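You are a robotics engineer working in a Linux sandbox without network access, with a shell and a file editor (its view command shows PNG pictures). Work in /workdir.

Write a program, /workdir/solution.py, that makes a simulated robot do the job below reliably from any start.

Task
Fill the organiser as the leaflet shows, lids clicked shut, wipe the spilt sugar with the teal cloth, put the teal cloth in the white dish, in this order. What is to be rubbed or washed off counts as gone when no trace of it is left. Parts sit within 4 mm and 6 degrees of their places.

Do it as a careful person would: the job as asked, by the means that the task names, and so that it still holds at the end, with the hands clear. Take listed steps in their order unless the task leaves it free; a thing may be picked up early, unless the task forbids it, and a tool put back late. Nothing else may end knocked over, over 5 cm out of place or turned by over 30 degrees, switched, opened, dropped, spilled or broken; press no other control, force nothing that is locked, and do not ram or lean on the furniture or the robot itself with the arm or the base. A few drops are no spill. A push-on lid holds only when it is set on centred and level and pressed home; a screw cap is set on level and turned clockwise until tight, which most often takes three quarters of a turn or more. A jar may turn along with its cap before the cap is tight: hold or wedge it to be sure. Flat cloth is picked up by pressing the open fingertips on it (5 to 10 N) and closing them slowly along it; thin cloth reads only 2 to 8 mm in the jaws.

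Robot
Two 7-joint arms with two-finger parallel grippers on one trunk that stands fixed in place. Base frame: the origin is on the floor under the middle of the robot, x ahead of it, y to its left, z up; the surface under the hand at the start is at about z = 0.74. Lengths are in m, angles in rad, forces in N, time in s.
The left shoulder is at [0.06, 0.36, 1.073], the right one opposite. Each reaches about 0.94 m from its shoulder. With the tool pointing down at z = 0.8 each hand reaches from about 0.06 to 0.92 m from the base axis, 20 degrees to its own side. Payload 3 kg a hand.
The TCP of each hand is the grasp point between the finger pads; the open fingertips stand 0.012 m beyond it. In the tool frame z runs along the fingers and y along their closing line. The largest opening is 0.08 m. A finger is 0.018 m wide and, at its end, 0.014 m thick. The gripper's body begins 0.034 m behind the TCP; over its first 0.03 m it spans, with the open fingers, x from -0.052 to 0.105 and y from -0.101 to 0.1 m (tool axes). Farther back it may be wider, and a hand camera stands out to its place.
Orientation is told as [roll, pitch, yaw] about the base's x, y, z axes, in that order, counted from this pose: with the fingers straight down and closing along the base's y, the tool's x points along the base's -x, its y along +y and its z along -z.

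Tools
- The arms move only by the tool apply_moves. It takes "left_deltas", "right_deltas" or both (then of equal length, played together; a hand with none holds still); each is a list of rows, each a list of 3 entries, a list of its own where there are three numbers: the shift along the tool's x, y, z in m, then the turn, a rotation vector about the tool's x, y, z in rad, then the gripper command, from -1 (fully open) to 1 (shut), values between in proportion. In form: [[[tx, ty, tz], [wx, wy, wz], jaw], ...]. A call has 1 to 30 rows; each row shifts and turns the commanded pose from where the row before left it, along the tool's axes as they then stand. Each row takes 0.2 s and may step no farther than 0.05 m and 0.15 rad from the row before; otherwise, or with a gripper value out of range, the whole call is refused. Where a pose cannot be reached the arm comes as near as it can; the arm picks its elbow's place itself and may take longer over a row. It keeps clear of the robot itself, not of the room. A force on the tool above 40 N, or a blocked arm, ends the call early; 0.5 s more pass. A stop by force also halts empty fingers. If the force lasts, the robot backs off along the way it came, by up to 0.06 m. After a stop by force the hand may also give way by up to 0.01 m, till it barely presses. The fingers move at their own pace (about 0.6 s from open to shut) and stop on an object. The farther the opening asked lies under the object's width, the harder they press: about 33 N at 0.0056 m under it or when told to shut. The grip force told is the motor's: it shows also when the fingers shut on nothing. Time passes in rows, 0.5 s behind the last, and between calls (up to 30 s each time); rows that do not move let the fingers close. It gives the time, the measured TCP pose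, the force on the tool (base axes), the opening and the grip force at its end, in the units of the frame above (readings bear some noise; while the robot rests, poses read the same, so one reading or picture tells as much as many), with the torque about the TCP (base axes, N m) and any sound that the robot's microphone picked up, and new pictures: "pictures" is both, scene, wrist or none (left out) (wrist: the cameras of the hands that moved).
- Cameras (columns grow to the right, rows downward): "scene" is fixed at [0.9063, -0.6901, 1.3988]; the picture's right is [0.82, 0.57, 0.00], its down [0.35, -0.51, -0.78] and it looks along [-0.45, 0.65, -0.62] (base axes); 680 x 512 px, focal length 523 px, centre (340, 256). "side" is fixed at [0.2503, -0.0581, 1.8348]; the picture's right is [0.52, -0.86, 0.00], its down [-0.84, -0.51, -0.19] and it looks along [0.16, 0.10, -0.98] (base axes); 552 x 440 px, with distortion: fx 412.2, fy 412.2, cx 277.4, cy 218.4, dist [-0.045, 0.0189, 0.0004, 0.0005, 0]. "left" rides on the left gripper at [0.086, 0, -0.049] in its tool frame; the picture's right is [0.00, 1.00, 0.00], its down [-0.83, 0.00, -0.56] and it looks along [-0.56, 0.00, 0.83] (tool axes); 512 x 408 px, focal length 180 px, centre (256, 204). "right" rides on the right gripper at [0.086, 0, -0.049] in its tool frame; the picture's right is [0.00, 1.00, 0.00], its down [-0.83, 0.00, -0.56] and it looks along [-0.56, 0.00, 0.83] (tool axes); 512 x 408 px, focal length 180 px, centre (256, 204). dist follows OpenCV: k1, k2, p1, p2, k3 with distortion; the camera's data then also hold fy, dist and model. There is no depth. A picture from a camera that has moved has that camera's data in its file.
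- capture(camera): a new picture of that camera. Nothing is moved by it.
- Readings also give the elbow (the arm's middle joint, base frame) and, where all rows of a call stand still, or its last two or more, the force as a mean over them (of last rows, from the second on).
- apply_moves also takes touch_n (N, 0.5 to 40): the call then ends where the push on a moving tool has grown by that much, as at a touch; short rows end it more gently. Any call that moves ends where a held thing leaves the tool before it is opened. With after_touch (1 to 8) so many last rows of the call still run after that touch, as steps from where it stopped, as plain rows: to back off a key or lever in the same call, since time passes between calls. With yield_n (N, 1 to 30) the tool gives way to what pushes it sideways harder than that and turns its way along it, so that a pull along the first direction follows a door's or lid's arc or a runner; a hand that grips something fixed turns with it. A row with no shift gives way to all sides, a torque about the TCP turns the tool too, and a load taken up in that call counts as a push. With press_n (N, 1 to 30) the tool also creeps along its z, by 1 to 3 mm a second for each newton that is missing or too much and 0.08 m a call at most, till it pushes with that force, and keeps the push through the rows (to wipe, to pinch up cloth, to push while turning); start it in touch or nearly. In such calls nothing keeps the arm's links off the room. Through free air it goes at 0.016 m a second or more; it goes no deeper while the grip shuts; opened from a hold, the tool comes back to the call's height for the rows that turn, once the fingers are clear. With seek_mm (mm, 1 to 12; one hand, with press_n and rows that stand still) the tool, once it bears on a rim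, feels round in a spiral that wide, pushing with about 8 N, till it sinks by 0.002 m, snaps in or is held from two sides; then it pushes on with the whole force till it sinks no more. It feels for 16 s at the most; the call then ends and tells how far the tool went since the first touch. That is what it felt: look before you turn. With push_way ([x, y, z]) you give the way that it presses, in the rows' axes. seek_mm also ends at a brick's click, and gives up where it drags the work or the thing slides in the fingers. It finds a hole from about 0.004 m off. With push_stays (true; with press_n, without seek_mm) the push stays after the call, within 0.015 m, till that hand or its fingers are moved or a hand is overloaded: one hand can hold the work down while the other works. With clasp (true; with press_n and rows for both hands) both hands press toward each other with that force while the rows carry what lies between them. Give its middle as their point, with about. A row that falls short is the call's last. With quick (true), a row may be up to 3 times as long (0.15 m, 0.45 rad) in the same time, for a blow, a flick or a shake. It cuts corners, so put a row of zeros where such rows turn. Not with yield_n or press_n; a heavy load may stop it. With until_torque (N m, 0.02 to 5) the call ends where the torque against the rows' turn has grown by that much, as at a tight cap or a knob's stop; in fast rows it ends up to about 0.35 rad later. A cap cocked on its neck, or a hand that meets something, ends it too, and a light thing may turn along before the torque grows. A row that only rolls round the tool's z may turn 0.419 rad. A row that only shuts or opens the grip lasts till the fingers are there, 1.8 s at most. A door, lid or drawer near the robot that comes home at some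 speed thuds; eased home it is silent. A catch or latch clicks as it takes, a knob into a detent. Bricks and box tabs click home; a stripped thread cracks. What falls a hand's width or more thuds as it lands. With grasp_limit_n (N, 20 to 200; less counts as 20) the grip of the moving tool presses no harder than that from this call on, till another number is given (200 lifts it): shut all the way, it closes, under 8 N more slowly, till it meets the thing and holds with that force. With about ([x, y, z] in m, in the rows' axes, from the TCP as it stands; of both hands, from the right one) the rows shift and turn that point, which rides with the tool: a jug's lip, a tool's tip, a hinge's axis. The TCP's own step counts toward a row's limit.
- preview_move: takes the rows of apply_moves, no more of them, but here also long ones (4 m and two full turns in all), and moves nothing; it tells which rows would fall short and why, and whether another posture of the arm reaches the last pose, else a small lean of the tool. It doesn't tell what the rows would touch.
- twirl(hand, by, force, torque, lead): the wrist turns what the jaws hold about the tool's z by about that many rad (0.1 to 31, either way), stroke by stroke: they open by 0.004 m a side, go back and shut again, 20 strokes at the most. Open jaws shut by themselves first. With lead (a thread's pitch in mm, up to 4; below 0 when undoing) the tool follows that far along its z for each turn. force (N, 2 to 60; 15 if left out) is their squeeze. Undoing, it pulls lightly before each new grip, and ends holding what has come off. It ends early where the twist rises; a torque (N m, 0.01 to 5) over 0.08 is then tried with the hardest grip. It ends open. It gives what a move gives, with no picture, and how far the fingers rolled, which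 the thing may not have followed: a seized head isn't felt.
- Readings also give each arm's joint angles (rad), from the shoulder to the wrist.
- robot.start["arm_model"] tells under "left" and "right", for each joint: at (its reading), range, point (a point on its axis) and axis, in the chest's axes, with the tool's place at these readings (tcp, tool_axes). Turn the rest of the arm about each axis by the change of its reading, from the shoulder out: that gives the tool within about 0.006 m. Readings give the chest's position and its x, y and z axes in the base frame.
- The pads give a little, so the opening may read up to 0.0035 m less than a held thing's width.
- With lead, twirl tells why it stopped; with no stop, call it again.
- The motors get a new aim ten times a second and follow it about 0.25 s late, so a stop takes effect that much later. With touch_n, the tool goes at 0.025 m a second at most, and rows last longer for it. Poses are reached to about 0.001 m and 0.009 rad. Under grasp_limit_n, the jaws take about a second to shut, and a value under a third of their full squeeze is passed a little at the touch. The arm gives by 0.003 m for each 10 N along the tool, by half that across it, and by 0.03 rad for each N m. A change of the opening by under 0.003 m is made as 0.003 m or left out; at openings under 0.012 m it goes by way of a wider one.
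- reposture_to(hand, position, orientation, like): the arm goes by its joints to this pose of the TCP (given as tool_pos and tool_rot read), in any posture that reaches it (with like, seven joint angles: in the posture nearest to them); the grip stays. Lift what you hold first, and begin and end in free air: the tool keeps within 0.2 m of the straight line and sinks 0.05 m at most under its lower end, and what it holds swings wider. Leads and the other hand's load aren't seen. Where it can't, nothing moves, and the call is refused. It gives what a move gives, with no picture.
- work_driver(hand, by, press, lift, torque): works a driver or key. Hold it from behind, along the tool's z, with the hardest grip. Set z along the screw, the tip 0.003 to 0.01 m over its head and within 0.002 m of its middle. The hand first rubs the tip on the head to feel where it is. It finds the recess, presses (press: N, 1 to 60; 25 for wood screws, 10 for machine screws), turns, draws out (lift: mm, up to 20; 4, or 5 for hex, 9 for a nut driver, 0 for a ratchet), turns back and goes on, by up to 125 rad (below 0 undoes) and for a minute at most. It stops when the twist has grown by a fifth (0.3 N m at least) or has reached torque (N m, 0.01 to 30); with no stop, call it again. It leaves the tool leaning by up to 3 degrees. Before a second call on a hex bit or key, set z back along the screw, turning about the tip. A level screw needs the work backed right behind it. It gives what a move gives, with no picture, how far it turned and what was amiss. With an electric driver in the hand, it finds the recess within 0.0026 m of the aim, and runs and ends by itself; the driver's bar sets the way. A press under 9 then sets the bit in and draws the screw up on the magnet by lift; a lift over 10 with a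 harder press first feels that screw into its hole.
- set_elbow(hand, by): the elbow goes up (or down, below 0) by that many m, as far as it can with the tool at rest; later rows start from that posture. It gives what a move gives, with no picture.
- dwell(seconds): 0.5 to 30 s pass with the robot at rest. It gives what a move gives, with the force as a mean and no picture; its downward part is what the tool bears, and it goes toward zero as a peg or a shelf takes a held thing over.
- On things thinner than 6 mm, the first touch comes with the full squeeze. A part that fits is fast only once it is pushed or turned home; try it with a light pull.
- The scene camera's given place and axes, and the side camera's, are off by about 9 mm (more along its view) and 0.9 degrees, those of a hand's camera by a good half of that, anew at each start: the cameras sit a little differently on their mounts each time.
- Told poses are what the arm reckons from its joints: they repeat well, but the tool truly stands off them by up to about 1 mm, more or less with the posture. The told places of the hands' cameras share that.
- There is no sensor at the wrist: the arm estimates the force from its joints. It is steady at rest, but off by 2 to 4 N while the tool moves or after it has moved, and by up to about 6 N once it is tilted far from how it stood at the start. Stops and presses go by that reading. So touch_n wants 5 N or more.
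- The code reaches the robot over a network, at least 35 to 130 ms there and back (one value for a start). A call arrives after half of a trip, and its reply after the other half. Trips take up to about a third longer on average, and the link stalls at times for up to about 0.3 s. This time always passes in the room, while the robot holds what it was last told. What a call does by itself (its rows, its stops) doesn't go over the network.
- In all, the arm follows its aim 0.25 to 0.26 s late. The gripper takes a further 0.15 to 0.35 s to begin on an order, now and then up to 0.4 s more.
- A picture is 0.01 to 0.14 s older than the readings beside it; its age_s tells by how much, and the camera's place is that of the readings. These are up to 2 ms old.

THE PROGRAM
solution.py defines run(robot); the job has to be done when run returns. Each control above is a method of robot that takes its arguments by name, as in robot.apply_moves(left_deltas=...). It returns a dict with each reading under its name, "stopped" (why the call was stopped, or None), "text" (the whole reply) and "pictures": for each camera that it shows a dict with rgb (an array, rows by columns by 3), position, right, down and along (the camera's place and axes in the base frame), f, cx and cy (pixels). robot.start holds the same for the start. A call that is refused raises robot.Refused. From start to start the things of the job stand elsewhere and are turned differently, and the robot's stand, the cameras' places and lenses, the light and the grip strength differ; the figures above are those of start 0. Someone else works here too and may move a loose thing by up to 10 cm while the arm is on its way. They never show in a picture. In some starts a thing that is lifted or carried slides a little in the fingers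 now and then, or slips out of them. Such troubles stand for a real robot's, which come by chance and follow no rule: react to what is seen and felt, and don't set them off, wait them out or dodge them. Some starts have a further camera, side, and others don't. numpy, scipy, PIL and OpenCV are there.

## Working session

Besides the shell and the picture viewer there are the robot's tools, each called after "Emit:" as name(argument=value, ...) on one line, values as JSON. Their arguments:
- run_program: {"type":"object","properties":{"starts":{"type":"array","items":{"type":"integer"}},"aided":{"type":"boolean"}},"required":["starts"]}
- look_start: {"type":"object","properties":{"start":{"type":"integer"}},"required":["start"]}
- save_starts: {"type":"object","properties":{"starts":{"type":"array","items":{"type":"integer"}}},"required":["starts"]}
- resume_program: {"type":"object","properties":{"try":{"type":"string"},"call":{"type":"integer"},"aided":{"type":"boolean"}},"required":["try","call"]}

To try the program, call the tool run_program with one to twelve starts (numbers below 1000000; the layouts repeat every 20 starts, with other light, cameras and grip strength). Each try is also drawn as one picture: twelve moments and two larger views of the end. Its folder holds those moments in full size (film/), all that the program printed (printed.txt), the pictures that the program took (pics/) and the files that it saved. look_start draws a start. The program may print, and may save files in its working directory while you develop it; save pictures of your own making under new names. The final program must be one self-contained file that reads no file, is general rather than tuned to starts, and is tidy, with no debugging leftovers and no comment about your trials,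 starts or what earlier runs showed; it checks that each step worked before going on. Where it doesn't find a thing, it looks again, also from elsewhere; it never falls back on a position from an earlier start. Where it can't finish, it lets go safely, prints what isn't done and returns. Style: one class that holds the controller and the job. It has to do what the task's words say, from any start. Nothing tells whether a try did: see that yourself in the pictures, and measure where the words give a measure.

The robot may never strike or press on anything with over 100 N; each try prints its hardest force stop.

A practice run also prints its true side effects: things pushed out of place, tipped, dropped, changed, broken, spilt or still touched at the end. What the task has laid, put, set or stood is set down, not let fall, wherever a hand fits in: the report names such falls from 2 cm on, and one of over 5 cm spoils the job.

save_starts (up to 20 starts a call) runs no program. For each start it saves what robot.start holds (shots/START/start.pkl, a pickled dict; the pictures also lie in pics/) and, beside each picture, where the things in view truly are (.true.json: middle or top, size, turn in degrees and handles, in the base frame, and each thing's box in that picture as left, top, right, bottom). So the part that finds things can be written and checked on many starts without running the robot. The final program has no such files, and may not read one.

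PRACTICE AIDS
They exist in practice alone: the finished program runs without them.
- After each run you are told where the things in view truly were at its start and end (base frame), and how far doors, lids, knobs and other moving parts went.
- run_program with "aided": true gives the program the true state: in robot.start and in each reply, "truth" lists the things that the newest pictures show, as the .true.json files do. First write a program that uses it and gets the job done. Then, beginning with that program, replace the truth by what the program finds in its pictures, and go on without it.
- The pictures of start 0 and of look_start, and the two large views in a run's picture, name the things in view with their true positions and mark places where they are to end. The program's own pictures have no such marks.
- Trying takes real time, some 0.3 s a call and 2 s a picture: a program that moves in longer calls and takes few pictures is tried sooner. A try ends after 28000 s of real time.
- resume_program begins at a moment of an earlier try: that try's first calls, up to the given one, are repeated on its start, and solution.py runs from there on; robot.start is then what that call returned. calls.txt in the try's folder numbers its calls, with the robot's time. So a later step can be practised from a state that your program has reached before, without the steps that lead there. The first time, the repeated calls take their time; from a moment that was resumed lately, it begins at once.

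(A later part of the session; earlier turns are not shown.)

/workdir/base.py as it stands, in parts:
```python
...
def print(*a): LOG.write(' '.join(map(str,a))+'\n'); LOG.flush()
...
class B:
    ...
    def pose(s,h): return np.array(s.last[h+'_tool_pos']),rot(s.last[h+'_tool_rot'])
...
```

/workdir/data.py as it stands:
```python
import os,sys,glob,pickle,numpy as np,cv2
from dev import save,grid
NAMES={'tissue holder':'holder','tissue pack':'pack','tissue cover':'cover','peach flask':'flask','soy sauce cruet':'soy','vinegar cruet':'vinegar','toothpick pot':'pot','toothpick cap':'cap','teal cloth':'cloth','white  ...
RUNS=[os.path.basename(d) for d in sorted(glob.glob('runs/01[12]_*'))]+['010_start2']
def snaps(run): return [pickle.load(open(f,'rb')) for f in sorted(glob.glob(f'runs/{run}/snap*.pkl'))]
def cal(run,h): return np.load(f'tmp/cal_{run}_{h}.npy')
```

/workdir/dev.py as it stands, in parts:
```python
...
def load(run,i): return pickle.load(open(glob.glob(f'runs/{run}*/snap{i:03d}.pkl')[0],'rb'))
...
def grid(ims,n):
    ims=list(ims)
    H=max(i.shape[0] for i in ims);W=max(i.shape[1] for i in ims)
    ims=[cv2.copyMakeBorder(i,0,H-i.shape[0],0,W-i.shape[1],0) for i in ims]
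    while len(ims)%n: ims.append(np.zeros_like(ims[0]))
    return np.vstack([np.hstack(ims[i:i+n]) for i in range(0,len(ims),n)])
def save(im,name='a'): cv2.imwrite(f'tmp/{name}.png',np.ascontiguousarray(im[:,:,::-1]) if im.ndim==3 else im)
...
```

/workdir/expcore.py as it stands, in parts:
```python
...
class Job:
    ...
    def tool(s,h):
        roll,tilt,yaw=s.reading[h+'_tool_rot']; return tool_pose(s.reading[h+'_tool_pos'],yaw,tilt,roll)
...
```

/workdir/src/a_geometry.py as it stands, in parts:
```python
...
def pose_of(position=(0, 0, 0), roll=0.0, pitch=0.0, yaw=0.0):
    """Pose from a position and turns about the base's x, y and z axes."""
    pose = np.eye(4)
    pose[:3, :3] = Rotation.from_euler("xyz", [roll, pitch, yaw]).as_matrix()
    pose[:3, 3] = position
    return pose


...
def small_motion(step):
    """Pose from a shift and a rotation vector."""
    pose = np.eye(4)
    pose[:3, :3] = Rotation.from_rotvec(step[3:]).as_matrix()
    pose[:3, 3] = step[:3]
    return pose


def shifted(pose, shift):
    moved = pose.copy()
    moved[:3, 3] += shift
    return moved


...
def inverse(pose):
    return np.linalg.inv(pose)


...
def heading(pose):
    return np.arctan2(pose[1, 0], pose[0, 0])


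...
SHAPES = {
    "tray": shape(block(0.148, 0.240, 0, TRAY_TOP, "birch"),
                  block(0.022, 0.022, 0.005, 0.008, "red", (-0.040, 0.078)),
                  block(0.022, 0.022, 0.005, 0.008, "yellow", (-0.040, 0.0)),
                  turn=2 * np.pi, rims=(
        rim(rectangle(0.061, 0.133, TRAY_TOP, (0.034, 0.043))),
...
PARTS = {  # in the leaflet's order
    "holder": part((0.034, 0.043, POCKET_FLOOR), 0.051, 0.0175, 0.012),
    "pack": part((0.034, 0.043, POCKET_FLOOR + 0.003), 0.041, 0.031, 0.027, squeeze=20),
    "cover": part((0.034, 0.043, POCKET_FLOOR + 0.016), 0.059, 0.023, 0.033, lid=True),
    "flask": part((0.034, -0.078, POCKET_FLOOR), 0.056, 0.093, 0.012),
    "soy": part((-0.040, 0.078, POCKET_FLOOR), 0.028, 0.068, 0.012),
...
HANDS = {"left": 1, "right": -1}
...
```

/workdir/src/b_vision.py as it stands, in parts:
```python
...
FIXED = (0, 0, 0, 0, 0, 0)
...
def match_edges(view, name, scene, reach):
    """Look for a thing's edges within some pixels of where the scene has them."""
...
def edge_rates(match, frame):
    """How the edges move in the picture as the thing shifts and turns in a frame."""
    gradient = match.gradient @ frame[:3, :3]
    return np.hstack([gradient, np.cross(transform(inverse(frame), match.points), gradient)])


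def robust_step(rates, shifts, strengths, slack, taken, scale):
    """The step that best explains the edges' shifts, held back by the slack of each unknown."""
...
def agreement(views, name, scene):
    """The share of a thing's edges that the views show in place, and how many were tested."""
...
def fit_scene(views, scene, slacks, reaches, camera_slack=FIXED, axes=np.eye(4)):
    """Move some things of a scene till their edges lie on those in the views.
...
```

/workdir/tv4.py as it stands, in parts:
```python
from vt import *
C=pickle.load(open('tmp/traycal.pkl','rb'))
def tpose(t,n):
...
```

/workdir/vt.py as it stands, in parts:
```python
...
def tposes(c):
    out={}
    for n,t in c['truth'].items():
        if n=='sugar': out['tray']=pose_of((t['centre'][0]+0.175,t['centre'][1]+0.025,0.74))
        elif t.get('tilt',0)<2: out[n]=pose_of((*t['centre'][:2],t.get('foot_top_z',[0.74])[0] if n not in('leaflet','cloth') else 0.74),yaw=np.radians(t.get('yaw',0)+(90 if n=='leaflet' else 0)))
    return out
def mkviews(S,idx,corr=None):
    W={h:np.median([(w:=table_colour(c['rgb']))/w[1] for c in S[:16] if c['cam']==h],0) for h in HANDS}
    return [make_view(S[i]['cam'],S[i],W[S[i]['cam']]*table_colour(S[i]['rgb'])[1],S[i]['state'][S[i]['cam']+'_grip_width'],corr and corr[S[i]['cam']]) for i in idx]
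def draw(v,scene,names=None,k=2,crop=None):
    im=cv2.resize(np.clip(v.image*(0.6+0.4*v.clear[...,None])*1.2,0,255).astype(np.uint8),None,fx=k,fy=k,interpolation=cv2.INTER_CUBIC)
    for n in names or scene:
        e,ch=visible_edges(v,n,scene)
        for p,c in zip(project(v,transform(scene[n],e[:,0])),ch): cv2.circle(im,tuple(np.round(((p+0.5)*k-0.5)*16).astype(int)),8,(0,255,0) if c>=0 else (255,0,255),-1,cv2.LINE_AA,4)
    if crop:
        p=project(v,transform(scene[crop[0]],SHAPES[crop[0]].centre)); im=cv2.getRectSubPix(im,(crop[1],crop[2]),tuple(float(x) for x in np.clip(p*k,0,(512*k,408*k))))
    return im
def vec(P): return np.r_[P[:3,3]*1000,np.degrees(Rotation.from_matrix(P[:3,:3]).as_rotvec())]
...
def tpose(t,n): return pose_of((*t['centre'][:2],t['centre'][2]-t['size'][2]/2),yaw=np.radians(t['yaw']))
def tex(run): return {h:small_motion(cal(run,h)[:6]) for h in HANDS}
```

```bash
cd /workdir && cat > tv6.py <<'E'
from vt import *
C=pickle.load(open('tmp/traycal.pkl','rb'))
FLAT=(0.003,0.003,0,0,0,0.02); R=[]; ref={}
for run in RUNS:
    S=snaps(run)
    for h in HANDS:
        # reference: close-ups, truth
        idx=[i for i,c in enumerate(S) if c['cam']==h and c['tag'].split()[-1] in('low','lifted','high') and c['tag'].split()[0] in PARTS and 'pack' not in c['tag']]
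        if len(idx)<6: continue
        V=mkviews(S,idx,tex(run)); c=np.eye(4)
        for reach in (4,3,2,2):
            A=[];B=[];W=[]
            for i,v in zip(idx,V):
                n=S[i]['tag'].split()[0]; T=tposes(S[i]); T[n]=tpose(S[i]['truth'][n],n)
                for m in T:
                    if m in (n,'tray') and (x:=match_edges(v,m,T,reach)): A.append(-edge_rates(x,v.pose)); B.append(x.shift); W.append(x.strength)
            st=small_motion(robust_step(np.vstack(A),np.concatenate(B),np.concatenate(W),np.full(6,0.01),np.zeros(6),1.0)); c=c@st
            for v in V: v.pose=v.pose@st
        r=tex(run)[h]@c; ref[run,h]=r
        idx=[i for i in range(16) if S[i]['cam']==h and S[i]['tag'] in('survey','calib')]
        V=mkviews(S,idx,C[run]); T=tposes(S[15])
        sc,c2=fit_scene(V,T,{n:FLAT if SHAPES[n].turn else FLAT[:5]+(0,) for n in T if n not in('cloth','dish','leaflet')},(3,2,2,2),camera_slack=(0.01,)*6)
        R.append(np.r_[vec(inverse(r)@tex(run)[h]),vec(inverse(r)@C[run][h]),vec(inverse(r)@C[run][h]@c2)]); print(run,h[0],len(idx),R[-1])
print('mean',np.mean(R,0)); print('std ',np.std(R,0))
pickle.dump(ref,open('tmp/ref.pkl','wb'))
E
python tv6.py
```

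```text
011_start1 l 8 [-0.07  0.03  0.7   0.    0.19 -0.25  0.17  0.32 -0.1   0.18  0.13 -0.02 -0.28 -0.01 -0.38  0.11  0.2  -0.  ]
011_start1 r 8 [-1.14  0.18 -1.3  -0.08  0.13 -0.47 -0.13  0.34 -0.6  -0.01 -0.06 -0.04 -0.16  0.17 -0.68 -0.04 -0.06 -0.03]
011_start10 r 8 [-0.73  0.44  1.47 -0.02  0.02 -0.39  0.12  0.77  1.05  0.05 -0.16 -0.2   0.35  0.6   0.65  0.   -0.2  -0.18]
011_start6 r 8 [ 0.13 -0.4   0.93 -0.11  0.01 -0.04  0.81 -0.5   0.22 -0.14 -0.12  0.06  0.63 -0.47  0.04 -0.12 -0.08  0.06]
012_start23 l 8 [ 1.09 -0.12  0.64  0.13 -0.15  0.16  1.34 -0.14 -0.19  0.11 -0.19  0.06  1.04 -0.23 -0.6   0.1  -0.13  0.06]
012_start23 r 8 [ 0.06  0.63 -1.57  0.04 -0.06 -0.29 -0.08  0.37  0.75  0.04 -0.04 -0.07 -0.06  0.55  0.27  0.05 -0.05 -0.05]
012_start24 l 8 [ 0.51 -0.55 -0.88  0.   -0.15  0.04  0.82 -0.01  0.1   0.08 -0.2   0.03  0.53 -0.05 -0.21  0.07 -0.14  0.05]
012_start24 r 8 [-0.56 -0.39 -0.71 -0.15  0.12 -0.18 -0.04 -0.79  0.38 -0.2   0.02 -0.02 -0.04 -0.47  0.14 -0.14  0.02 -0.01]
012_start25 l 8 [-0.37 -0.23  0.11 -0.01  0.04 -0.16 -0.21  0.04  0.33 -0.06 -0.01  0.16 -0.04  0.19  0.03 -0.03 -0.03  0.16]
012_start27 l 8 [-0.57 -0.65  0.65 -0.05 -0.02  0.15 -0.57 -0.85  0.66 -0.04 -0.02  0.08 -0.89 -0.73  0.2  -0.01  0.04  0.05]
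012_start27 r 8 [-0.17 -0.   -1.69 -0.13 -0.05  0.14  0.07 -0.03  0.38 -0.14 -0.07 -0.08  0.01  0.11  0.1  -0.11 -0.05 -0.06]
012_start28 l 8 [-0.75 -0.37 -1.89 -0.09  0.15 -0.08 -0.59 -0.04  0.08 -0.01  0.1  -0.01 -0.77 -0.02 -0.19 -0.    0.14 -0.03]
012_start28 r 8 [ 0.54 -0.1   2.26 -0.22 -0.23  0.5   0.83 -0.35  0.58 -0.21 -0.26  0.13  0.52 -0.4   0.61 -0.22 -0.21  0.14]
012_start29 l 8 [-0.46 -0.61 -0.72  0.1  -0.07  0.03 -0.04 -0.02 -0.21  0.12 -0.15  0.   -0.21 -0.18 -0.48  0.11 -0.11 -0.01]
012_start29 r 8 [-0.48 -0.39 -2.49 -0.23 -0.07  0.32  0.24 -0.58  0.27 -0.25 -0.19  0.01 -0.09 -0.22  0.08 -0.19 -0.13  0.04]
012_start31 l 8 [-0.29 -0.8   0.65 -0.11  0.15 -0.08 -0.26 -0.56  0.61 -0.09  0.17 -0.   -0.45 -0.39  0.23 -0.06  0.2  -0.01]
012_start31 r 8 [-0.69  0.18  0.74  0.16  0.16 -0.23 -0.87 -0.43  0.17  0.02  0.2  -0.01 -0.77 -0.37 -0.11 -0.    0.18 -0.03]
012_start32 l 8 [ 0.7   0.02  1.81  0.17 -0.08  0.43  0.29  0.03 -0.23  0.16  0.03  0.03  0.34 -0.08 -0.4   0.13  0.02  0.03]
012_start32 r 8 [-0.6   0.45 -2.52 -0.01 -0.1  -0.17 -0.54  0.42  0.05 -0.02 -0.09 -0.05 -0.26  0.42 -0.36 -0.04 -0.15 -0.08]
010_start2 r 8 [-0.25 -0.3  -3.9   0.    0.09 -0.35  0.3   0.21 -0.03  0.02 -0.07 -0.04  0.43  0.07 -0.4  -0.01 -0.11 -0.04]
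mean [-0.2  -0.15 -0.39 -0.03  0.   -0.05  0.08 -0.09  0.21 -0.02 -0.05 -0.   -0.01 -0.08 -0.07 -0.02 -0.03  0.  ]
std  [0.55 0.38 1.59 0.11 0.12 0.26 0.54 0.42 0.39 0.12 0.12 0.08 0.49 0.34 0.36 0.1  0.12 0.07]
```

```bash
cd /workdir && cat > tv4.py <<'E'
from vt import *
C=pickle.load(open('tmp/traycal.pkl','rb'))
res={n:[] for n in PARTS}; ims=[]; rng=np.random.default_rng(0)
for run in RUNS:
    S=snaps(run); 
    for i,c in enumerate(S):
        if not c['tag'].endswith('hover') or c['state'][c['cam']+'_grip_width']<0.01: continue
        n=c['held']; T=tposes(c); T[n]=tpose(c['truth'][n],n)
        if np.linalg.norm(T[n][:2,3]-(T['tray']@PARTS[n].seat)[:2,3])>0.01: continue
        v=mkviews(S,[i],C[run])[0]
        ax=pose_of(yaw=heading(v.tool))[:3,:3]
        def err(s): 
            E=T['tray']@inverse(s['tray'])@s[n]; 
            return np.r_[(E-T[n])[:3,3]@ax*1000,np.degrees(Rotation.from_matrix(E[:3,:3]@T[n][:3,:3].T).as_rotvec()@ax)[1]]
        r=[]
        for off,reaches in (((0.001,0,0),(4,3,2,2)),((0.001,0,0),(12,8,5,3,2,2)),((0.002,0,0.005),(12,8,5,3,2,2))):
            sc=dict(T); sc['tray']=C[run]['tray']; sc[n]=shifted(T[n],v.tool[:3,:3]@off)
            hold=(0.002,0.0005,0.003,0.003,0.02,0.003)
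            b,cam=fit_scene([v],sc,{'tray':FIXED,n:hold},reaches,camera_slack=(0.001,)*3+(0.002,)*3,axes=v.tool)
            w=SimpleNamespace(**vars(v)); w.pose=v.pose@cam
            r+=[*err(b),agreement([w],n,b)[0]]
        res[n].append(r)
        if len(sys.argv)>1 and n==sys.argv[1]:
            print(run,np.array(r)); ims.append(draw(w,b,['tray',n],k=2,crop=(n,400,440)))
for n in res:
    r=np.array(res[n]); print('%-8s'%n,'%2d'%len(r),'mean',r.mean(0)); print('            std ',r.std(0))
if ims: save(grid(ims,4))
E
python tv4.py
```

```text
holder    9 mean [ 0.58 -0.05 -0.12  0.19  0.47  0.62 -0.03 -0.14  0.16  0.47  3.02  0.06 -0.07  0.65  0.39]
            std  [1.05 0.37 0.24 0.14 0.05 1.11 0.37 0.29 0.3  0.07 1.57 0.49 0.36 0.54 0.05]
pack     12 mean [-0.56  0.37 -1.02  0.3   0.39 -2.67  0.09 -3.3   0.54  0.45 -2.64  0.09 -3.48  0.5   0.46]
            std  [0.66 0.69 1.54 0.64 0.06 1.06 0.27 1.52 1.07 0.05 1.09 0.26 1.61 1.12 0.06]
cover    11 mean [-0.12  0.1   0.07 -0.07  0.56 -0.28  0.1   0.05 -0.09  0.59 -0.28  0.15 -0.09 -0.1   0.59]
            std  [0.61 0.37 0.51 0.16 0.06 0.48 0.37 0.51 0.18 0.03 0.5  0.36 0.55 0.18 0.03]
flask    11 mean [ 0.37  0.02 -0.41  0.26  0.6   0.37  0.02 -0.41  0.26  0.6   0.36  0.01 -0.62  0.17  0.59]
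            std  [0.78 0.35 0.43 0.37 0.04 0.78 0.35 0.43 0.37 0.04 0.75 0.35 0.51 0.28 0.05]
soy      11 mean [ 0.4  -0.01 -0.42 -0.19  0.48  0.39 -0.01 -0.43 -0.19  0.48  0.43 -0.02 -0.61 -0.3   0.48]
            std  [0.96 0.33 0.61 0.46 0.04 0.96 0.33 0.61 0.46 0.04 0.96 0.34 0.6  0.46 0.04]
vinegar  11 mean [ 0.35  0.11 -0.45 -0.05  0.48  0.48  0.11 -0.09  0.1   0.48  0.37  0.1  -0.5  -0.07  0.48]
            std  [0.4  0.38 0.4  0.2  0.04 0.57 0.38 1.04 0.29 0.03 0.43 0.37 0.74 0.22 0.03]
pot      11 mean [ 0.37  0.06 -0.22  0.4   0.45  0.44  0.06 -0.29  0.43  0.45 -1.19 -0.01 -6.44  0.16  0.3 ]
            std  [0.33 0.18 0.42 0.39 0.02 0.51 0.18 0.47 0.47 0.03 1.26 0.2  1.24 0.2  0.03]
cap      11 mean [ 0.36 -0.05  0.21  0.04  0.52  0.36 -0.05  0.21  0.04  0.52  0.28 -0.05  0.07  0.08  0.53]
            std  [0.28 0.28 0.29 0.07 0.04 0.28 0.28 0.29 0.07 0.04 0.26 0.27 0.3  0.08 0.04]
```

```bash
cd /workdir && python tv4.py holder | head -9 && cp tmp/a.png tmp/b.png && python tv4.py soy | head -11 && python - <<'E'
import cv2,numpy as np
a=cv2.imread('/workdir/tmp/b.png')[:880];b=cv2.imread('/workdir/tmp/a.png')[:880]
cv2.imwrite('/workdir/tmp/a.png',np.vstack([a,b]))
E
```

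```text
011_start1 [ 0.46  0.39 -0.24  0.32  0.44  0.46  0.39 -0.23  0.32  0.44  4.04  0.33  0.21  1.08  0.36]
012_start23 [ 2.19 -0.24 -0.03  0.1   0.48 -0.2  -0.2  -0.43 -0.4   0.57  3.83 -0.23  0.21  0.49  0.46]
012_start25 [ 1.12  0.6  -0.07  0.45  0.45  1.12  0.6  -0.08  0.45  0.45  1.13  0.61 -0.12  0.47  0.45]
012_start27 [-0.37 -0.14 -0.2  -0.03  0.49 -0.36 -0.15 -0.21 -0.03  0.49  3.03 -0.02  0.33  0.73  0.35]
012_start28 [-0.19 -0.44 -0.6   0.2   0.46  2.29 -0.44 -0.63  0.08  0.38  6.47 -0.43 -0.72  0.06  0.31]
012_start29 [-0.54 -0.14 -0.22  0.3   0.54  2.06 -0.03  0.19  0.74  0.42  2.06 -0.01  0.14  0.74  0.42]
012_start31 [ 1.57 -0.6   0.18  0.02  0.41  1.56 -0.6   0.18  0.03  0.41  1.58 -0.58  0.08 -0.02  0.4 ]
012_start32 [-0.78  0.29  0.25  0.13  0.54 -0.78  0.29  0.25  0.13  0.54  1.65  1.04 -0.66  1.9   0.37]
010_start2 [ 1.79 -0.19 -0.17  0.25  0.42 -0.54 -0.17 -0.31  0.1   0.56  3.4  -0.2  -0.11  0.4   0.41]
011_start1 [-0.44 -0.24 -0.39  0.12  0.51 -0.44 -0.24 -0.39  0.12  0.5  -0.44 -0.23 -0.54  0.06  0.5 ]
011_start6 [ 0.07  0.05 -0.57 -0.05  0.52  0.07  0.05 -0.57 -0.05  0.52  0.04  0.05 -0.74 -0.09  0.52]
012_start23 [ 0.57 -0.27 -0.3  -0.12  0.47  0.57 -0.27 -0.3  -0.12  0.47  0.46 -0.23 -0.68 -0.27  0.47]
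012_start24 [-0.3  -0.03 -0.49  0.03  0.53 -0.3  -0.03 -0.49  0.03  0.53 -0.31 -0.02 -0.63 -0.03  0.53]
012_start25 [ 3.23  0.69  0.91 -1.6   0.4   3.22  0.69  0.9  -1.61  0.4   3.21  0.68  0.75 -1.66  0.41]
012_start27 [ 0.32 -0.1  -0.96 -0.18  0.5   0.31 -0.1  -0.97 -0.18  0.5   0.27 -0.09 -1.22 -0.29  0.51]
012_start28 [ 0.65 -0.52  0.53  0.12  0.44  0.66 -0.52  0.53  0.12  0.44  0.6  -0.52  0.35  0.06  0.45]
012_start29 [-0.22 -0.1  -1.05 -0.2   0.45 -0.22 -0.1  -1.05 -0.21  0.45 -0.25 -0.11 -1.21 -0.26  0.45]
012_start31 [-0.1   0.53 -0.46 -0.01  0.43 -0.11  0.55 -0.47 -0.01  0.43 -0.1   0.55 -0.66 -0.09  0.43]
012_start32 [ 0.06 -0.15 -1.19  0.    0.55  0.06 -0.15 -1.19 -0.    0.55  0.74 -0.31 -1.16 -0.38  0.51]
010_start2 [ 0.51  0.05 -0.68 -0.23  0.48  0.5   0.05 -0.69 -0.23  0.48  0.45  0.04 -0.91 -0.32  0.49]
```

View /workdir/tmp/a.png

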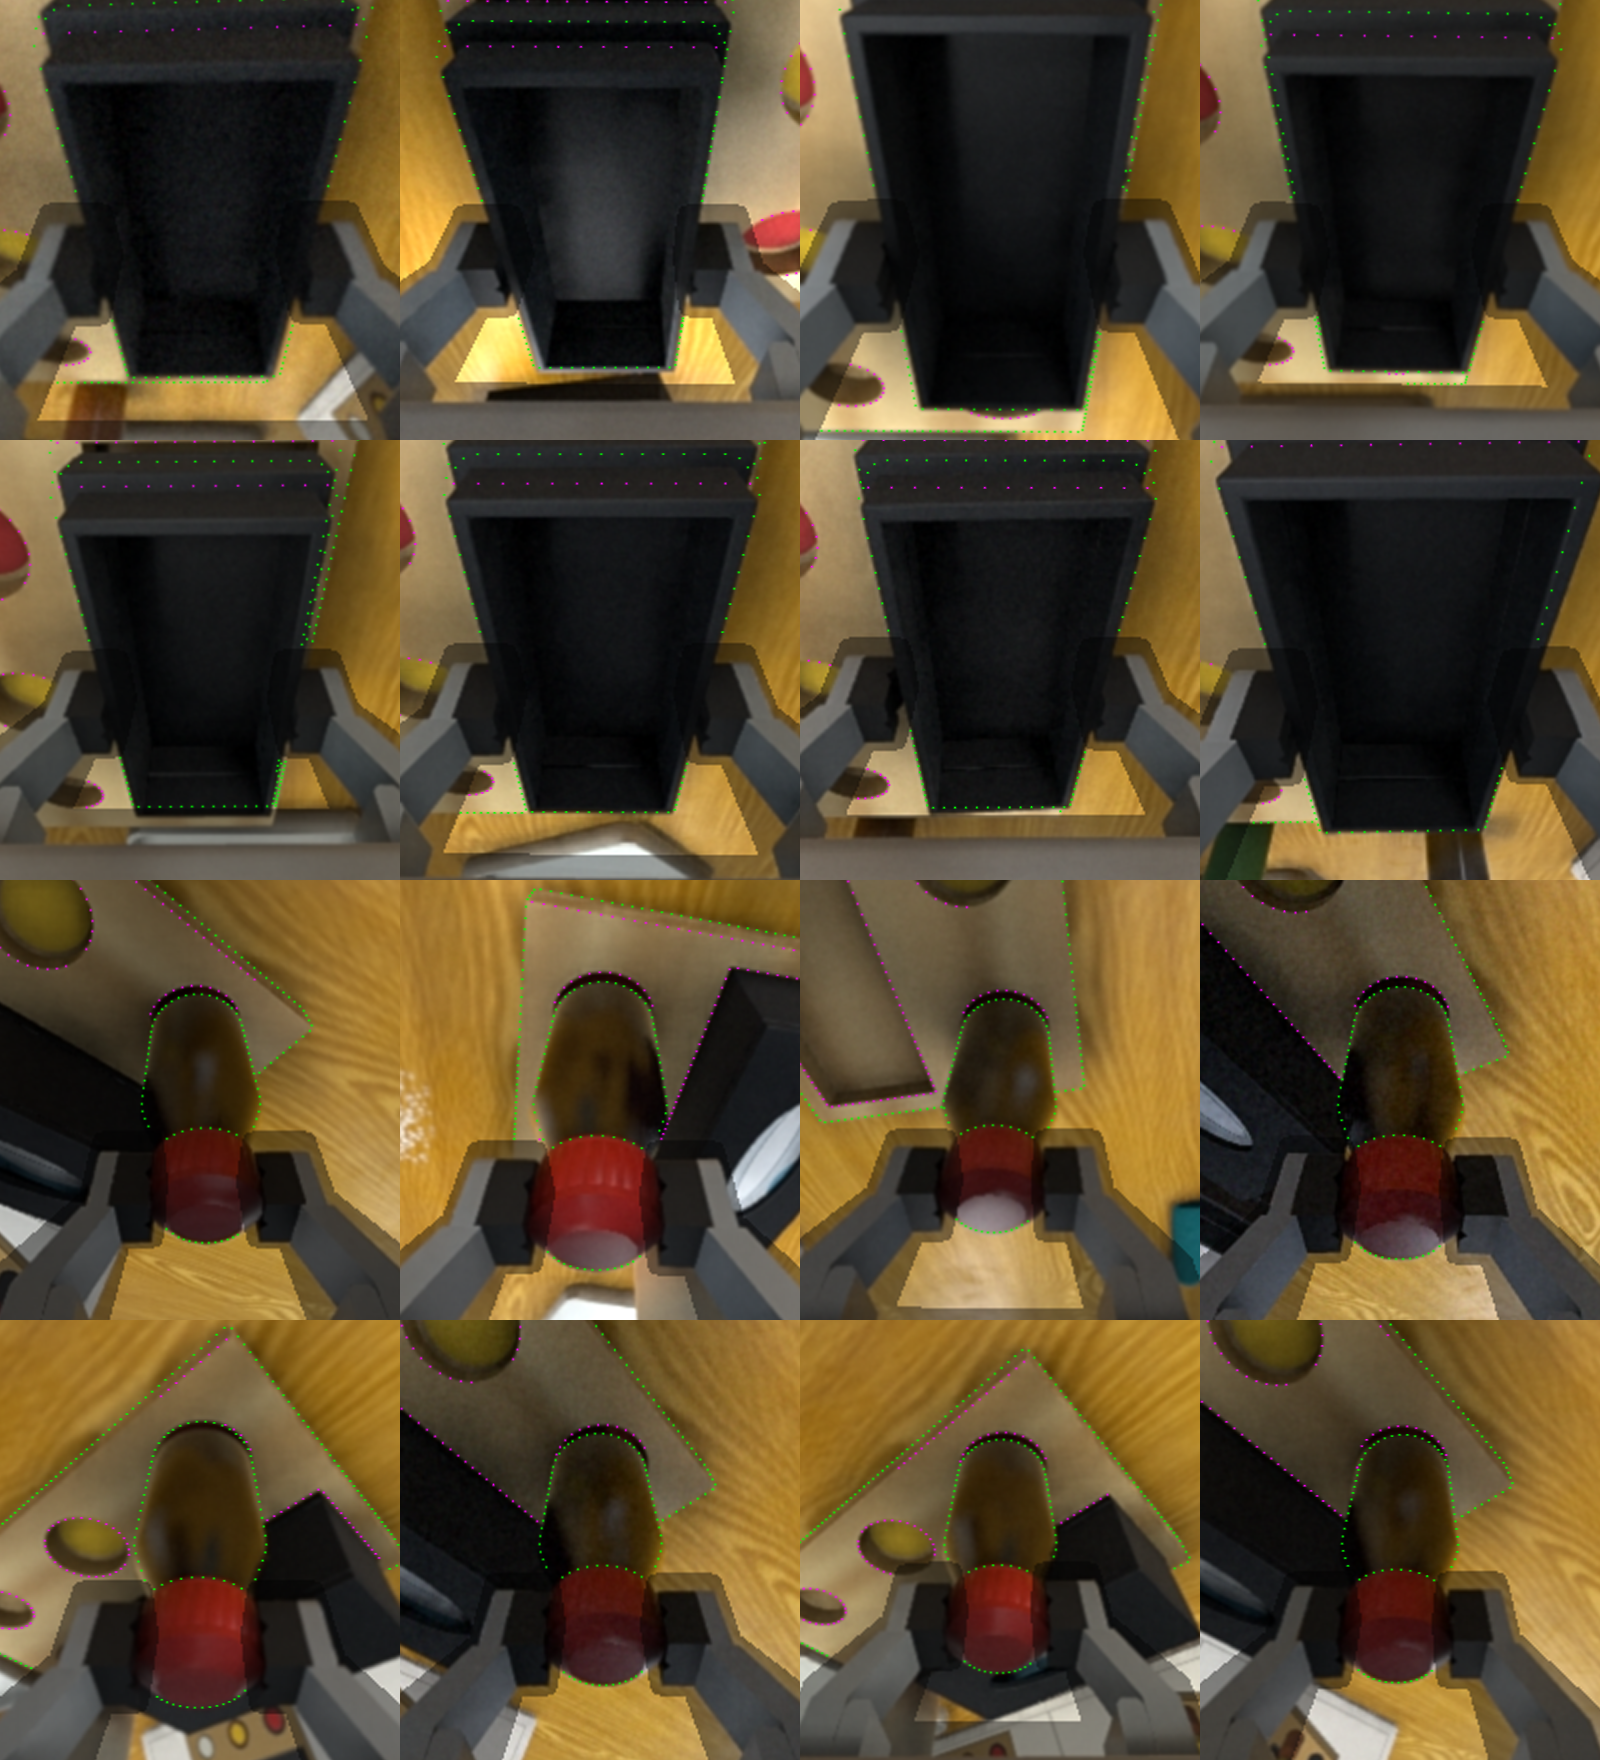

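```bash
cd /workdir
grep -h CLICK runs/01[12]*/log.txt | cut -c1-60 | sort | paste - - | head -12; grep -h "seek" runs/01[12]*/log.txt | head; tail -32 runs/012_start25/log.txt | cut -c1-260; python - <<'E'
from data import *
for r in ('012_start25','012_start28'):
    for c in snaps(r):
        if 'sugar' in c['tag']: print(c['tag'],c['truth']['sugar'])
E
```

```text
CLICK cap True 15 [0.0, 1.0, 10.4]	CLICK cap True 20 [-0.9, 2.5, 15.8]
CLICK cap True 20 [-2.6, 4.2, 14.2]	CLICK cap True 20 [-4.2, 5.5, 15.0]
CLICK cap True 25 [-3.5, 1.2, 19.2]	CLICK cap True 30 [-3.5, 4.9, 25.4]
CLICK cap True 30 [-5.2, -0.4, 22.9]	CLICK cap True 30 [-5.6, 7.6, 24.0]
CLICK cap True 30 [-8.9, 9.6, 30.1]	CLICK cap True 30 [0.2, -1.7, 23.1]
CLICK cover False 30 [-2.0, 2.6, 4.2]	CLICK cover False 30 [-4.3, -5.9, 34.6]
CLICK cover False 30 [1.5, 0.5, 3.9]	CLICK cover True 20 [-0.7, 1.4, 12.5]
CLICK cover True 20 [-1.1, 1.3, 14.4]	CLICK cover True 25 [-2.1, 2.3, 18.9]
CLICK cover True 25 [-2.9, 2.4, 19.0]	CLICK cover True 25 [-4.3, 1.5, 17.9]
CLICK cover True 25 [-7.2, 5.1, 18.3]	CLICK cover True 30 [-7.0, 4.1, 22.2]
CLICK cover True 30 [-7.9, 2.5, 23.3]	
   l 285.4 [0.5286, 0.3401, 0.858] [0.0, -0.002, -0.004] F [-1.3, 0.3, -0.2] w 0.0098 30.6   ('cloth', array([ 0.0014,  0.0019, -0.01  ]), None)
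snap 58 left cloth lifted
   l 288.5 [0.5463, -0.0001, 0.9215] [-0.002, 0.006, 0.005] F [1.2, -0.6, -0.1] w 0.0098 30.9   ('cloth', array([ 0.0017,  0.0021, -0.0095]), None)
snap 59 left sugar before
   l 290.5 [0.5358, 0.1003, 0.7743] [0.002, -0.009, 0.002] F [-0.4, 2.7, 3.1] w 0.0098 31.0   ('cloth', array([ 0.0022,  0.0017, -0.0093]), None)
   l 292.9 [0.5356, 0.1002, 0.762] [0.0, 0.003, 0.0] F [0.6, -0.4, 4.8] w 0.0098 30.5 touch  ('cloth', array([ 0.0014,  0.0028, -0.007 ]), None)
   l 296.1 [0.5341, -0.0828, 0.7612] [-0.001, 0.0, 0.0] F [-1.0, 1.9, 8.0] w 0.0098 30.4  ['left hand out of reach, approached as far as the arm can: row 13 (row 13: joint 1, 2 at its end (1 is at the shoulder); short by 0.001 m and 0.0 rad)'] ('cloth', array(
   l 296.9 [0.5345, -0.0832, 0.7614] [-0.003, 0.0, -0.002] F [-0.4, 1.8, 6.5] w 0.0098 30.8  ['left hand out of reach, approached as far as the arm can: row 1 (row 1: joint 1, 2 at its end (1 is at the shoulder); short by 0.009 m and 0.0 rad)'] ('cloth', array
   l 299.4 [0.5357, -0.0844, 0.9206] [-0.001, 0.0, -0.002] F [-0.1, 0.4, -0.3] w 0.0098 31.1   ('cloth', array([ 0.0023,  0.0024, -0.0096]), None)
snap 60 left sugar after
RELAY cloth
   l 301.3 [0.5446, -0.0008, 0.7745] [-0.003, -0.002, -0.002] F [0.8, 0.6, 2.4] w 0.0098 30.7   ('cloth', array([ 0.0024,  0.0028, -0.0085]), None)
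   l 303.9 [0.5454, 0.0001, 0.7617] [-0.001, -0.002, -0.002] F [-1.0, 0.9, 4.6] w 0.0098 30.4 touch  ('cloth', array([ 0.0016,  0.0029, -0.0067]), None)
   l 305.1 [0.5455, 0.0, 0.7611] [-0.001, -0.002, -0.002] F [-1.2, 0.4, 4.0] w 0.0297 0.0   ('cloth', array([ 0.0005,  0.005 , -0.0061]), None)
   l 307.3 [0.5448, 0.0006, 0.901] [-0.001, -0.002, -0.002] F [-0.8, 1.0, 0.2] w 0.03 0.1   ('cloth', array([ 0.0022,  0.0034, -0.145 ]), None)
snap 61 left cloth down
   l 312.1 [0.3591, 0.5193, 1.0818] [0.0, 0.002, 0.005] F [0.4, -0.9, 1.2] w 0.03 0.0   
   r 317.1 [0.5451, 0.001, 0.9004] [0.003, 0.0, 0.005] F [1.3, -1.3, 0.2] w 0.0798 0.3   
snap 62 right cloth again
   r 318.6 [0.5473, 0.0032, 0.7801] [-0.002, -0.002, -0.005] F [1.1, -1.8, 1.1] w 0.0798 0.0   
   r 321.8 [0.5476, 0.0043, 0.7549] [-0.004, -0.003, -0.003] F [-0.6, -1.1, 2.9] w 0.0795 0.0   
   r 326.2 [0.548, 0.0043, 0.7551] [0.002, 0.002, -0.002] F [1.1, -0.4, 2.7] w 0.0104 22.5 touch ['stopped in row 10 (right hand): the held thing left the tool; the commanded pose is now the measured one'] ('cloth', array([-0.002 , -0.0003,  0.0069]), None)
   r 327.8 [0.5481, 0.0042, 0.8549] [0.003, 0.001, 0.002] F [1.2, -0.2, 0.1] w 0.0098 30.4   ('cloth', array([-0.0011, -0.0002,  0.0051]), None)
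snap 63 right cloth lifted
   r 331.5 [0.6684, -0.1999, 0.8952] [-0.005, 0.0, 0.377] F [0.6, 0.3, -0.1] w 0.0098 31.1   ('cloth', array([-0.0014, -0.0001,  0.0058]), None)
snap 64 right dish high
   r 333.2 [0.6693, -0.198, 0.785] [0.0, 0.002, 0.385] F [0.7, -0.7, -0.3] w 0.0098 30.7   ('cloth', array([-0.0013, -0.001 ,  0.005 ]), None)
   r 336.9 [0.6698, -0.1986, 0.7608] [0.0, 0.003, 0.385] F [0.8, -0.7, 3.5] w 0.0098 31.0 touch  ('cloth', array([-0.0018, -0.0004,  0.0062]), None)
   r 338.1 [0.6693, -0.1988, 0.7603] [0.005, -0.002, 0.386] F [0.0, 1.1, 1.6] w 0.0398 0.0   ('cloth', array([-0.0023, -0.0002,  0.0067]), None)
   r 340.3 [0.6693, -0.1992, 0.9005] [0.005, -0.002, 0.386] F [0.5, 0.0, 0.8] w 0.0398 0.1   ('cloth', array([-0.0023,  0.0012, -0.1335]), None)
snap 65 right cloth placed
CLOTH {'name': 'teal cloth', 'centre': [0.667, -0.198, 0.767], 'corners': [[0.606, -0.195, 0.752], [0.636, -0.246, 0.752], [0.726, -0.199, 0.758], [0.693, -0.149, 0.745]], 'top_z': 0.795, 'own_corners': [[0.625, -0.217, 0.745], [0.613, -0.201, 0.745], [0.606, 
sugar before {'name': 'spilt sugar', 'centre': [0.545, 0.0, 0.74], 'size': [0.14, 0.09, 0.001], 'yaw': 90.0, 'tilt': 0, 'foot_top_z': [0.74, 0.741]}
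sugar after {'name': 'spilt sugar', 'centre': [0.545, 0.0, 0.74], 'size': [0.14, 0.09, 0.001], 'yaw': 90.0, 'tilt': 0, 'foot_top_z': [0.74, 0.741]}
sugar before {'name': 'spilt sugar', 'centre': [0.395, -0.05, 0.74], 'size': [0.14, 0.09, 0.001], 'yaw': 90.0, 'tilt': 0, 'foot_top_z': [0.74, 0.741]}
sugar after {'name': 'spilt sugar', 'centre': [0.395, -0.05, 0.74], 'size': [0.14, 0.09, 0.001], 'yaw': 90.0, 'tilt': 0, 'foot_top_z': [0.74, 0.741]}
```

```bash
cd /workdir && python - <<'E'
from data import *
ims=[]
for r in ('012_start25','012_start28'):
    for c in snaps(r):
        if c['tag'] in('cloth high','sugar before','sugar after','cloth again','dish high','cloth placed'): ims.append(c['rgb'])
save(grid(ims,3)); print(len(ims))
E
```

```text
12
```

View /workdir/tmp/a.png

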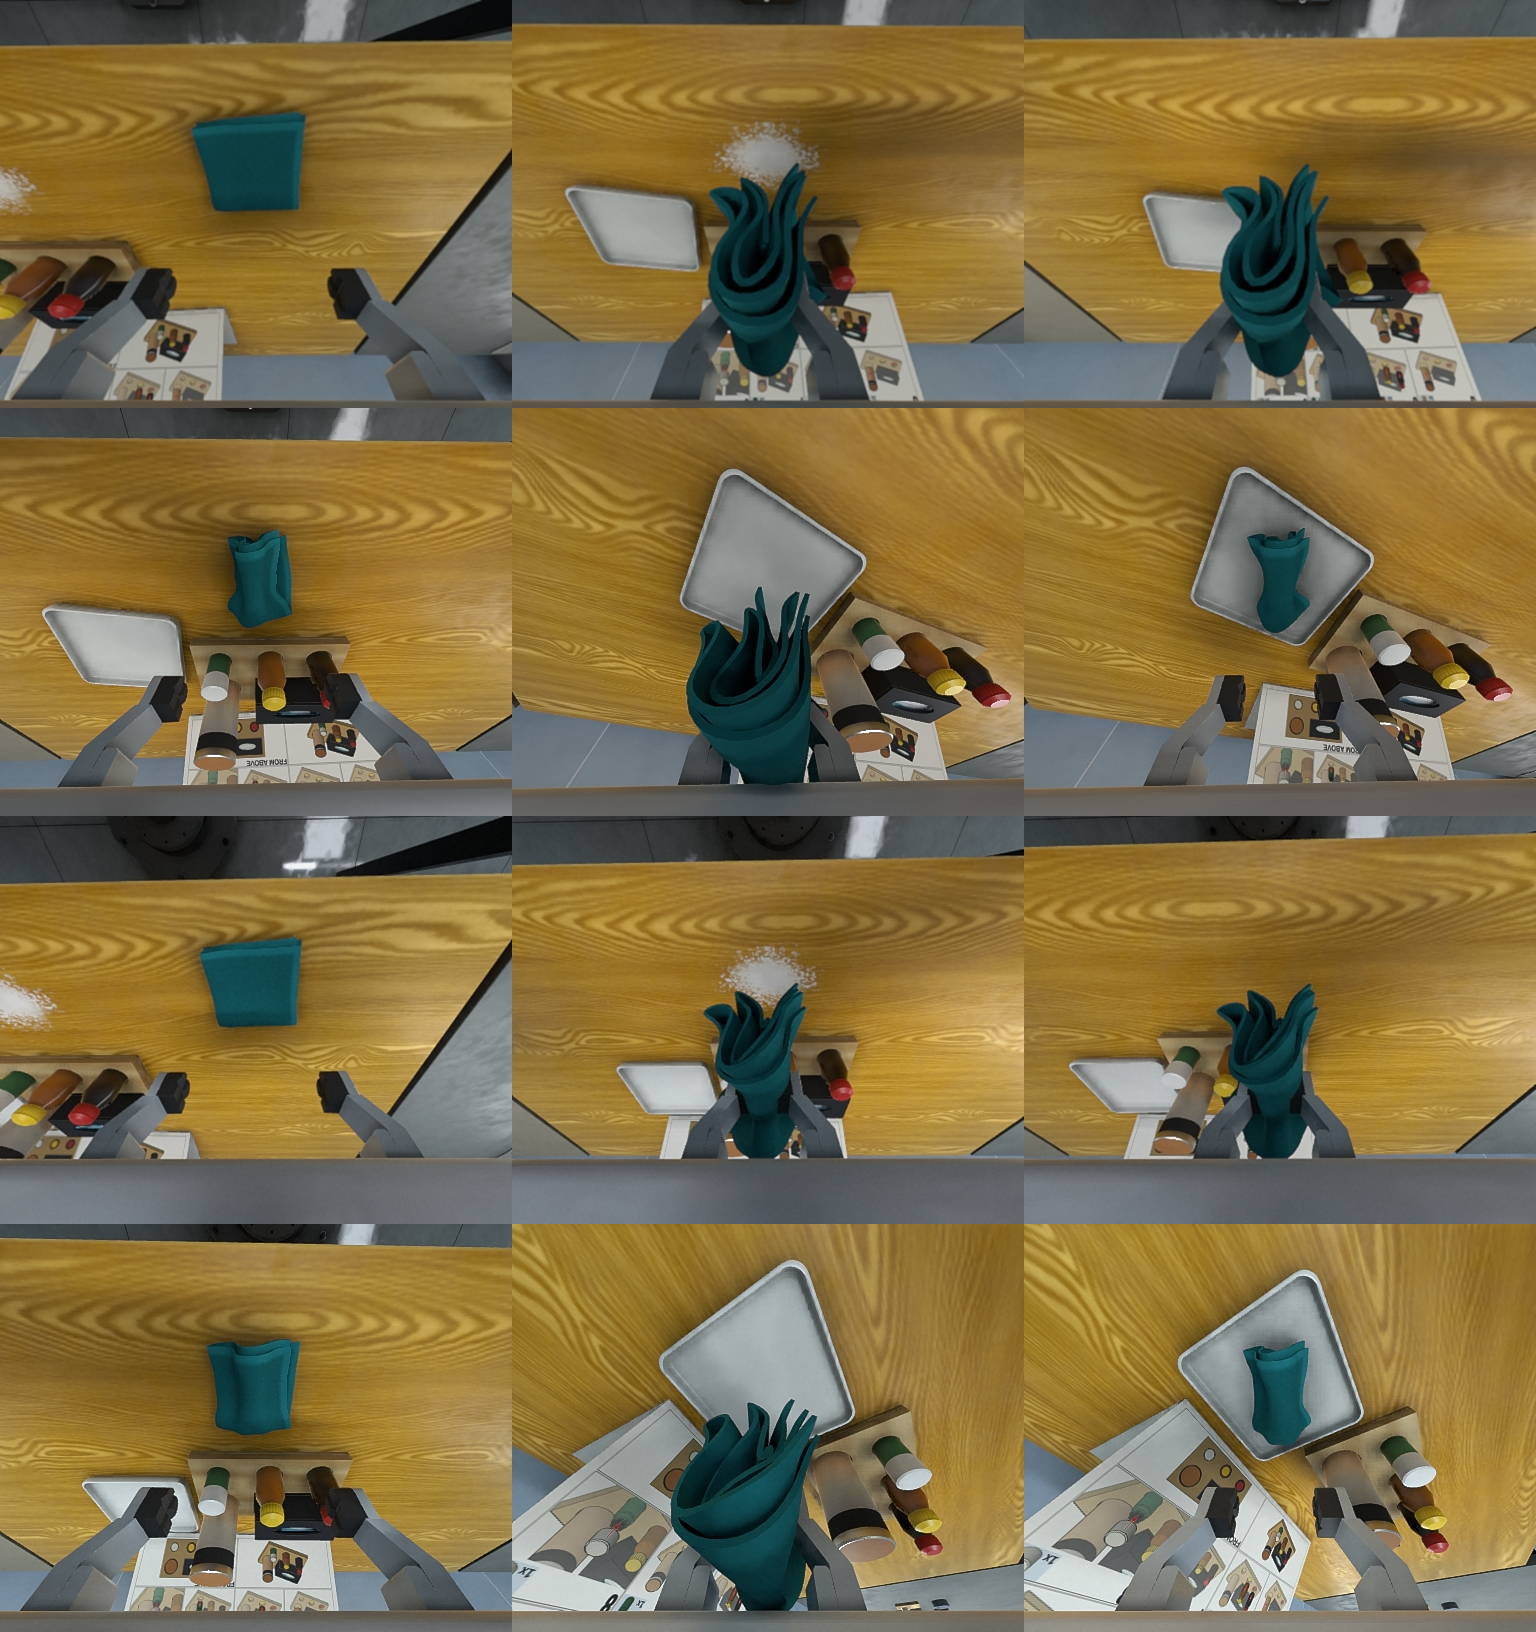

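```bash
cd /workdir && grep -B8 "CLICK cover False 30 \[-4.3" runs/01[12]*/log.txt | cut -c1-200; grep -h "preview" runs/01[12]*/log.txt | cut -c1-200 | head -30; grep "out of reach" runs/01[12]*/log.txt | sed -E 's/F \[[^]]*\]//' | cut -c1-260 | head -20; python - <<'E'
import pickle,numpy as np
s=pickle.load(open('/workdir/shots/0/start.pkl','rb'))
print(s['arm_model']['left'])
E
```

```text
runs/011_start10/log.txt-snap 29 right cover hover
runs/011_start10/log.txt-   r 113.9 [0.5536, 0.0692, 0.7943] [-0.002, 0.15, 1.571] F [0.5, -0.7, -2.9] w 0.0591 43.0   ('cover', array([ 0.0004, -0.0012, -0.0143]), 0)
runs/011_start10/log.txt-depth cover -0.0044
runs/011_start10/log.txt-   r 115.0 [0.5541, 0.0698, 0.7851] [0.004, 0.148, 1.573] F [1.1, 0.1, 6.1] w 0.0591 42.6   ('cover', array([-0.0001, -0.0008, -0.0131]), 0)
runs/011_start10/log.txt-   r 116.2 [0.5538, 0.0689, 0.7825] [0.002, 0.15, 1.571] F [0.9, -3.8, 10.4] w 0.0591 42.1   ('cover', array([ 0.0002, -0.0009, -0.0115]), 0)
runs/011_start10/log.txt-   r 117.4 [0.5543, 0.0693, 0.7796] [0.002, 0.146, 1.571] F [-0.1, -5.9, 17.8] w 0.0591 42.6   ('cover', array([-0.0003, -0.0013, -0.0086]), 0)
runs/011_start10/log.txt-   r 118.6 [0.5543, 0.0694, 0.7744] [0.0, 0.15, 1.571] F [-8.9, -7.6, 35.3] w 0.0591 42.7   ('cover', array([-0.0003, -0.0014, -0.0044]), 0)
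runs/011_start10/log.txt-   r 119.8 [0.5547, 0.0703, 0.7714] [0.0, 0.145, 1.572] F [-4.3, -5.9, 34.6] w 0.0591 42.4   ('cover', array([ 0.0003, -0.0023,  0.0006]), 0)
runs/011_start10/log.txt:CLICK cover False 30 [-4.3, -5.9, 34.6]
runs/012_start23/log.txt:   l 296.8 [0.3286, 0.2405, 0.8116] [0.0, 0.0, -0.004]  w 0.08 0.0  ['left hand out of reach, approached as far as the arm can: row 3 (row 3: joint 4 at its end (1 is at the shoulder); short by 0.036 m and 0.0 rad)'] 
runs/012_start25/log.txt:   l 296.1 [0.5341, -0.0828, 0.7612] [-0.001, 0.0, 0.0]  w 0.0098 30.4  ['left hand out of reach, approached as far as the arm can: row 13 (row 13: joint 1, 2 at its end (1 is at the shoulder); short by 0.001 m and 0.0 rad)'] ('cloth',
runs/012_start25/log.txt:   l 296.9 [0.5345, -0.0832, 0.7614] [-0.003, 0.0, -0.002]  w 0.0098 30.8  ['left hand out of reach, approached as far as the arm can: row 1 (row 1: joint 1, 2 at its end (1 is at the shoulder); short by 0.009 m and 0.0 rad)'] ('cloth'
{'at': [0.16406, -0.02112, 0.08325, 2.33193, 0.00314, 0.83095, 0.24522], 'range': [[-2.86234, 2.86234], [-1.72788, 1.72788], [-2.86234, 2.86234], [0.10472, 3.03687], [-2.86234, 2.86234], [-0.57596, 3.12414], [-3.64774, 2.07694]], 'point': [[0.06, 0.36, 0.0], [0.06, 0.36, 0.0], [0.0534, 0.3611, 0.3159], [0.1334, 0.3409, 0.3177], [0.4623, 0.2582, 0.1196], [0.4623, 0.2582, 0.1196], [0.5476, 0.2368, 0.0126]], 'axis': [[0.0, 0.0, -1.0], [0.1634, 0.9866, 0.0], [0.0208, -0.0034, -0.9998], [0.2448, 0.9696, 0.0017], [-0.7162, 0.1796, 0.6744], [0.2427, 0.9701, -0.0006], [0.0005, 0.0005, 1.0]], 'slides': [False, False, False, False, False, False, False], 'tcp': [0.5476, 0.2368, -0.0874], 'tool_axes': [[-1.0, -0.0002, 0.0005], [-0.0002, 1.0, -0.0005], [-0.0005, -0.0005, -1.0]]}
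```

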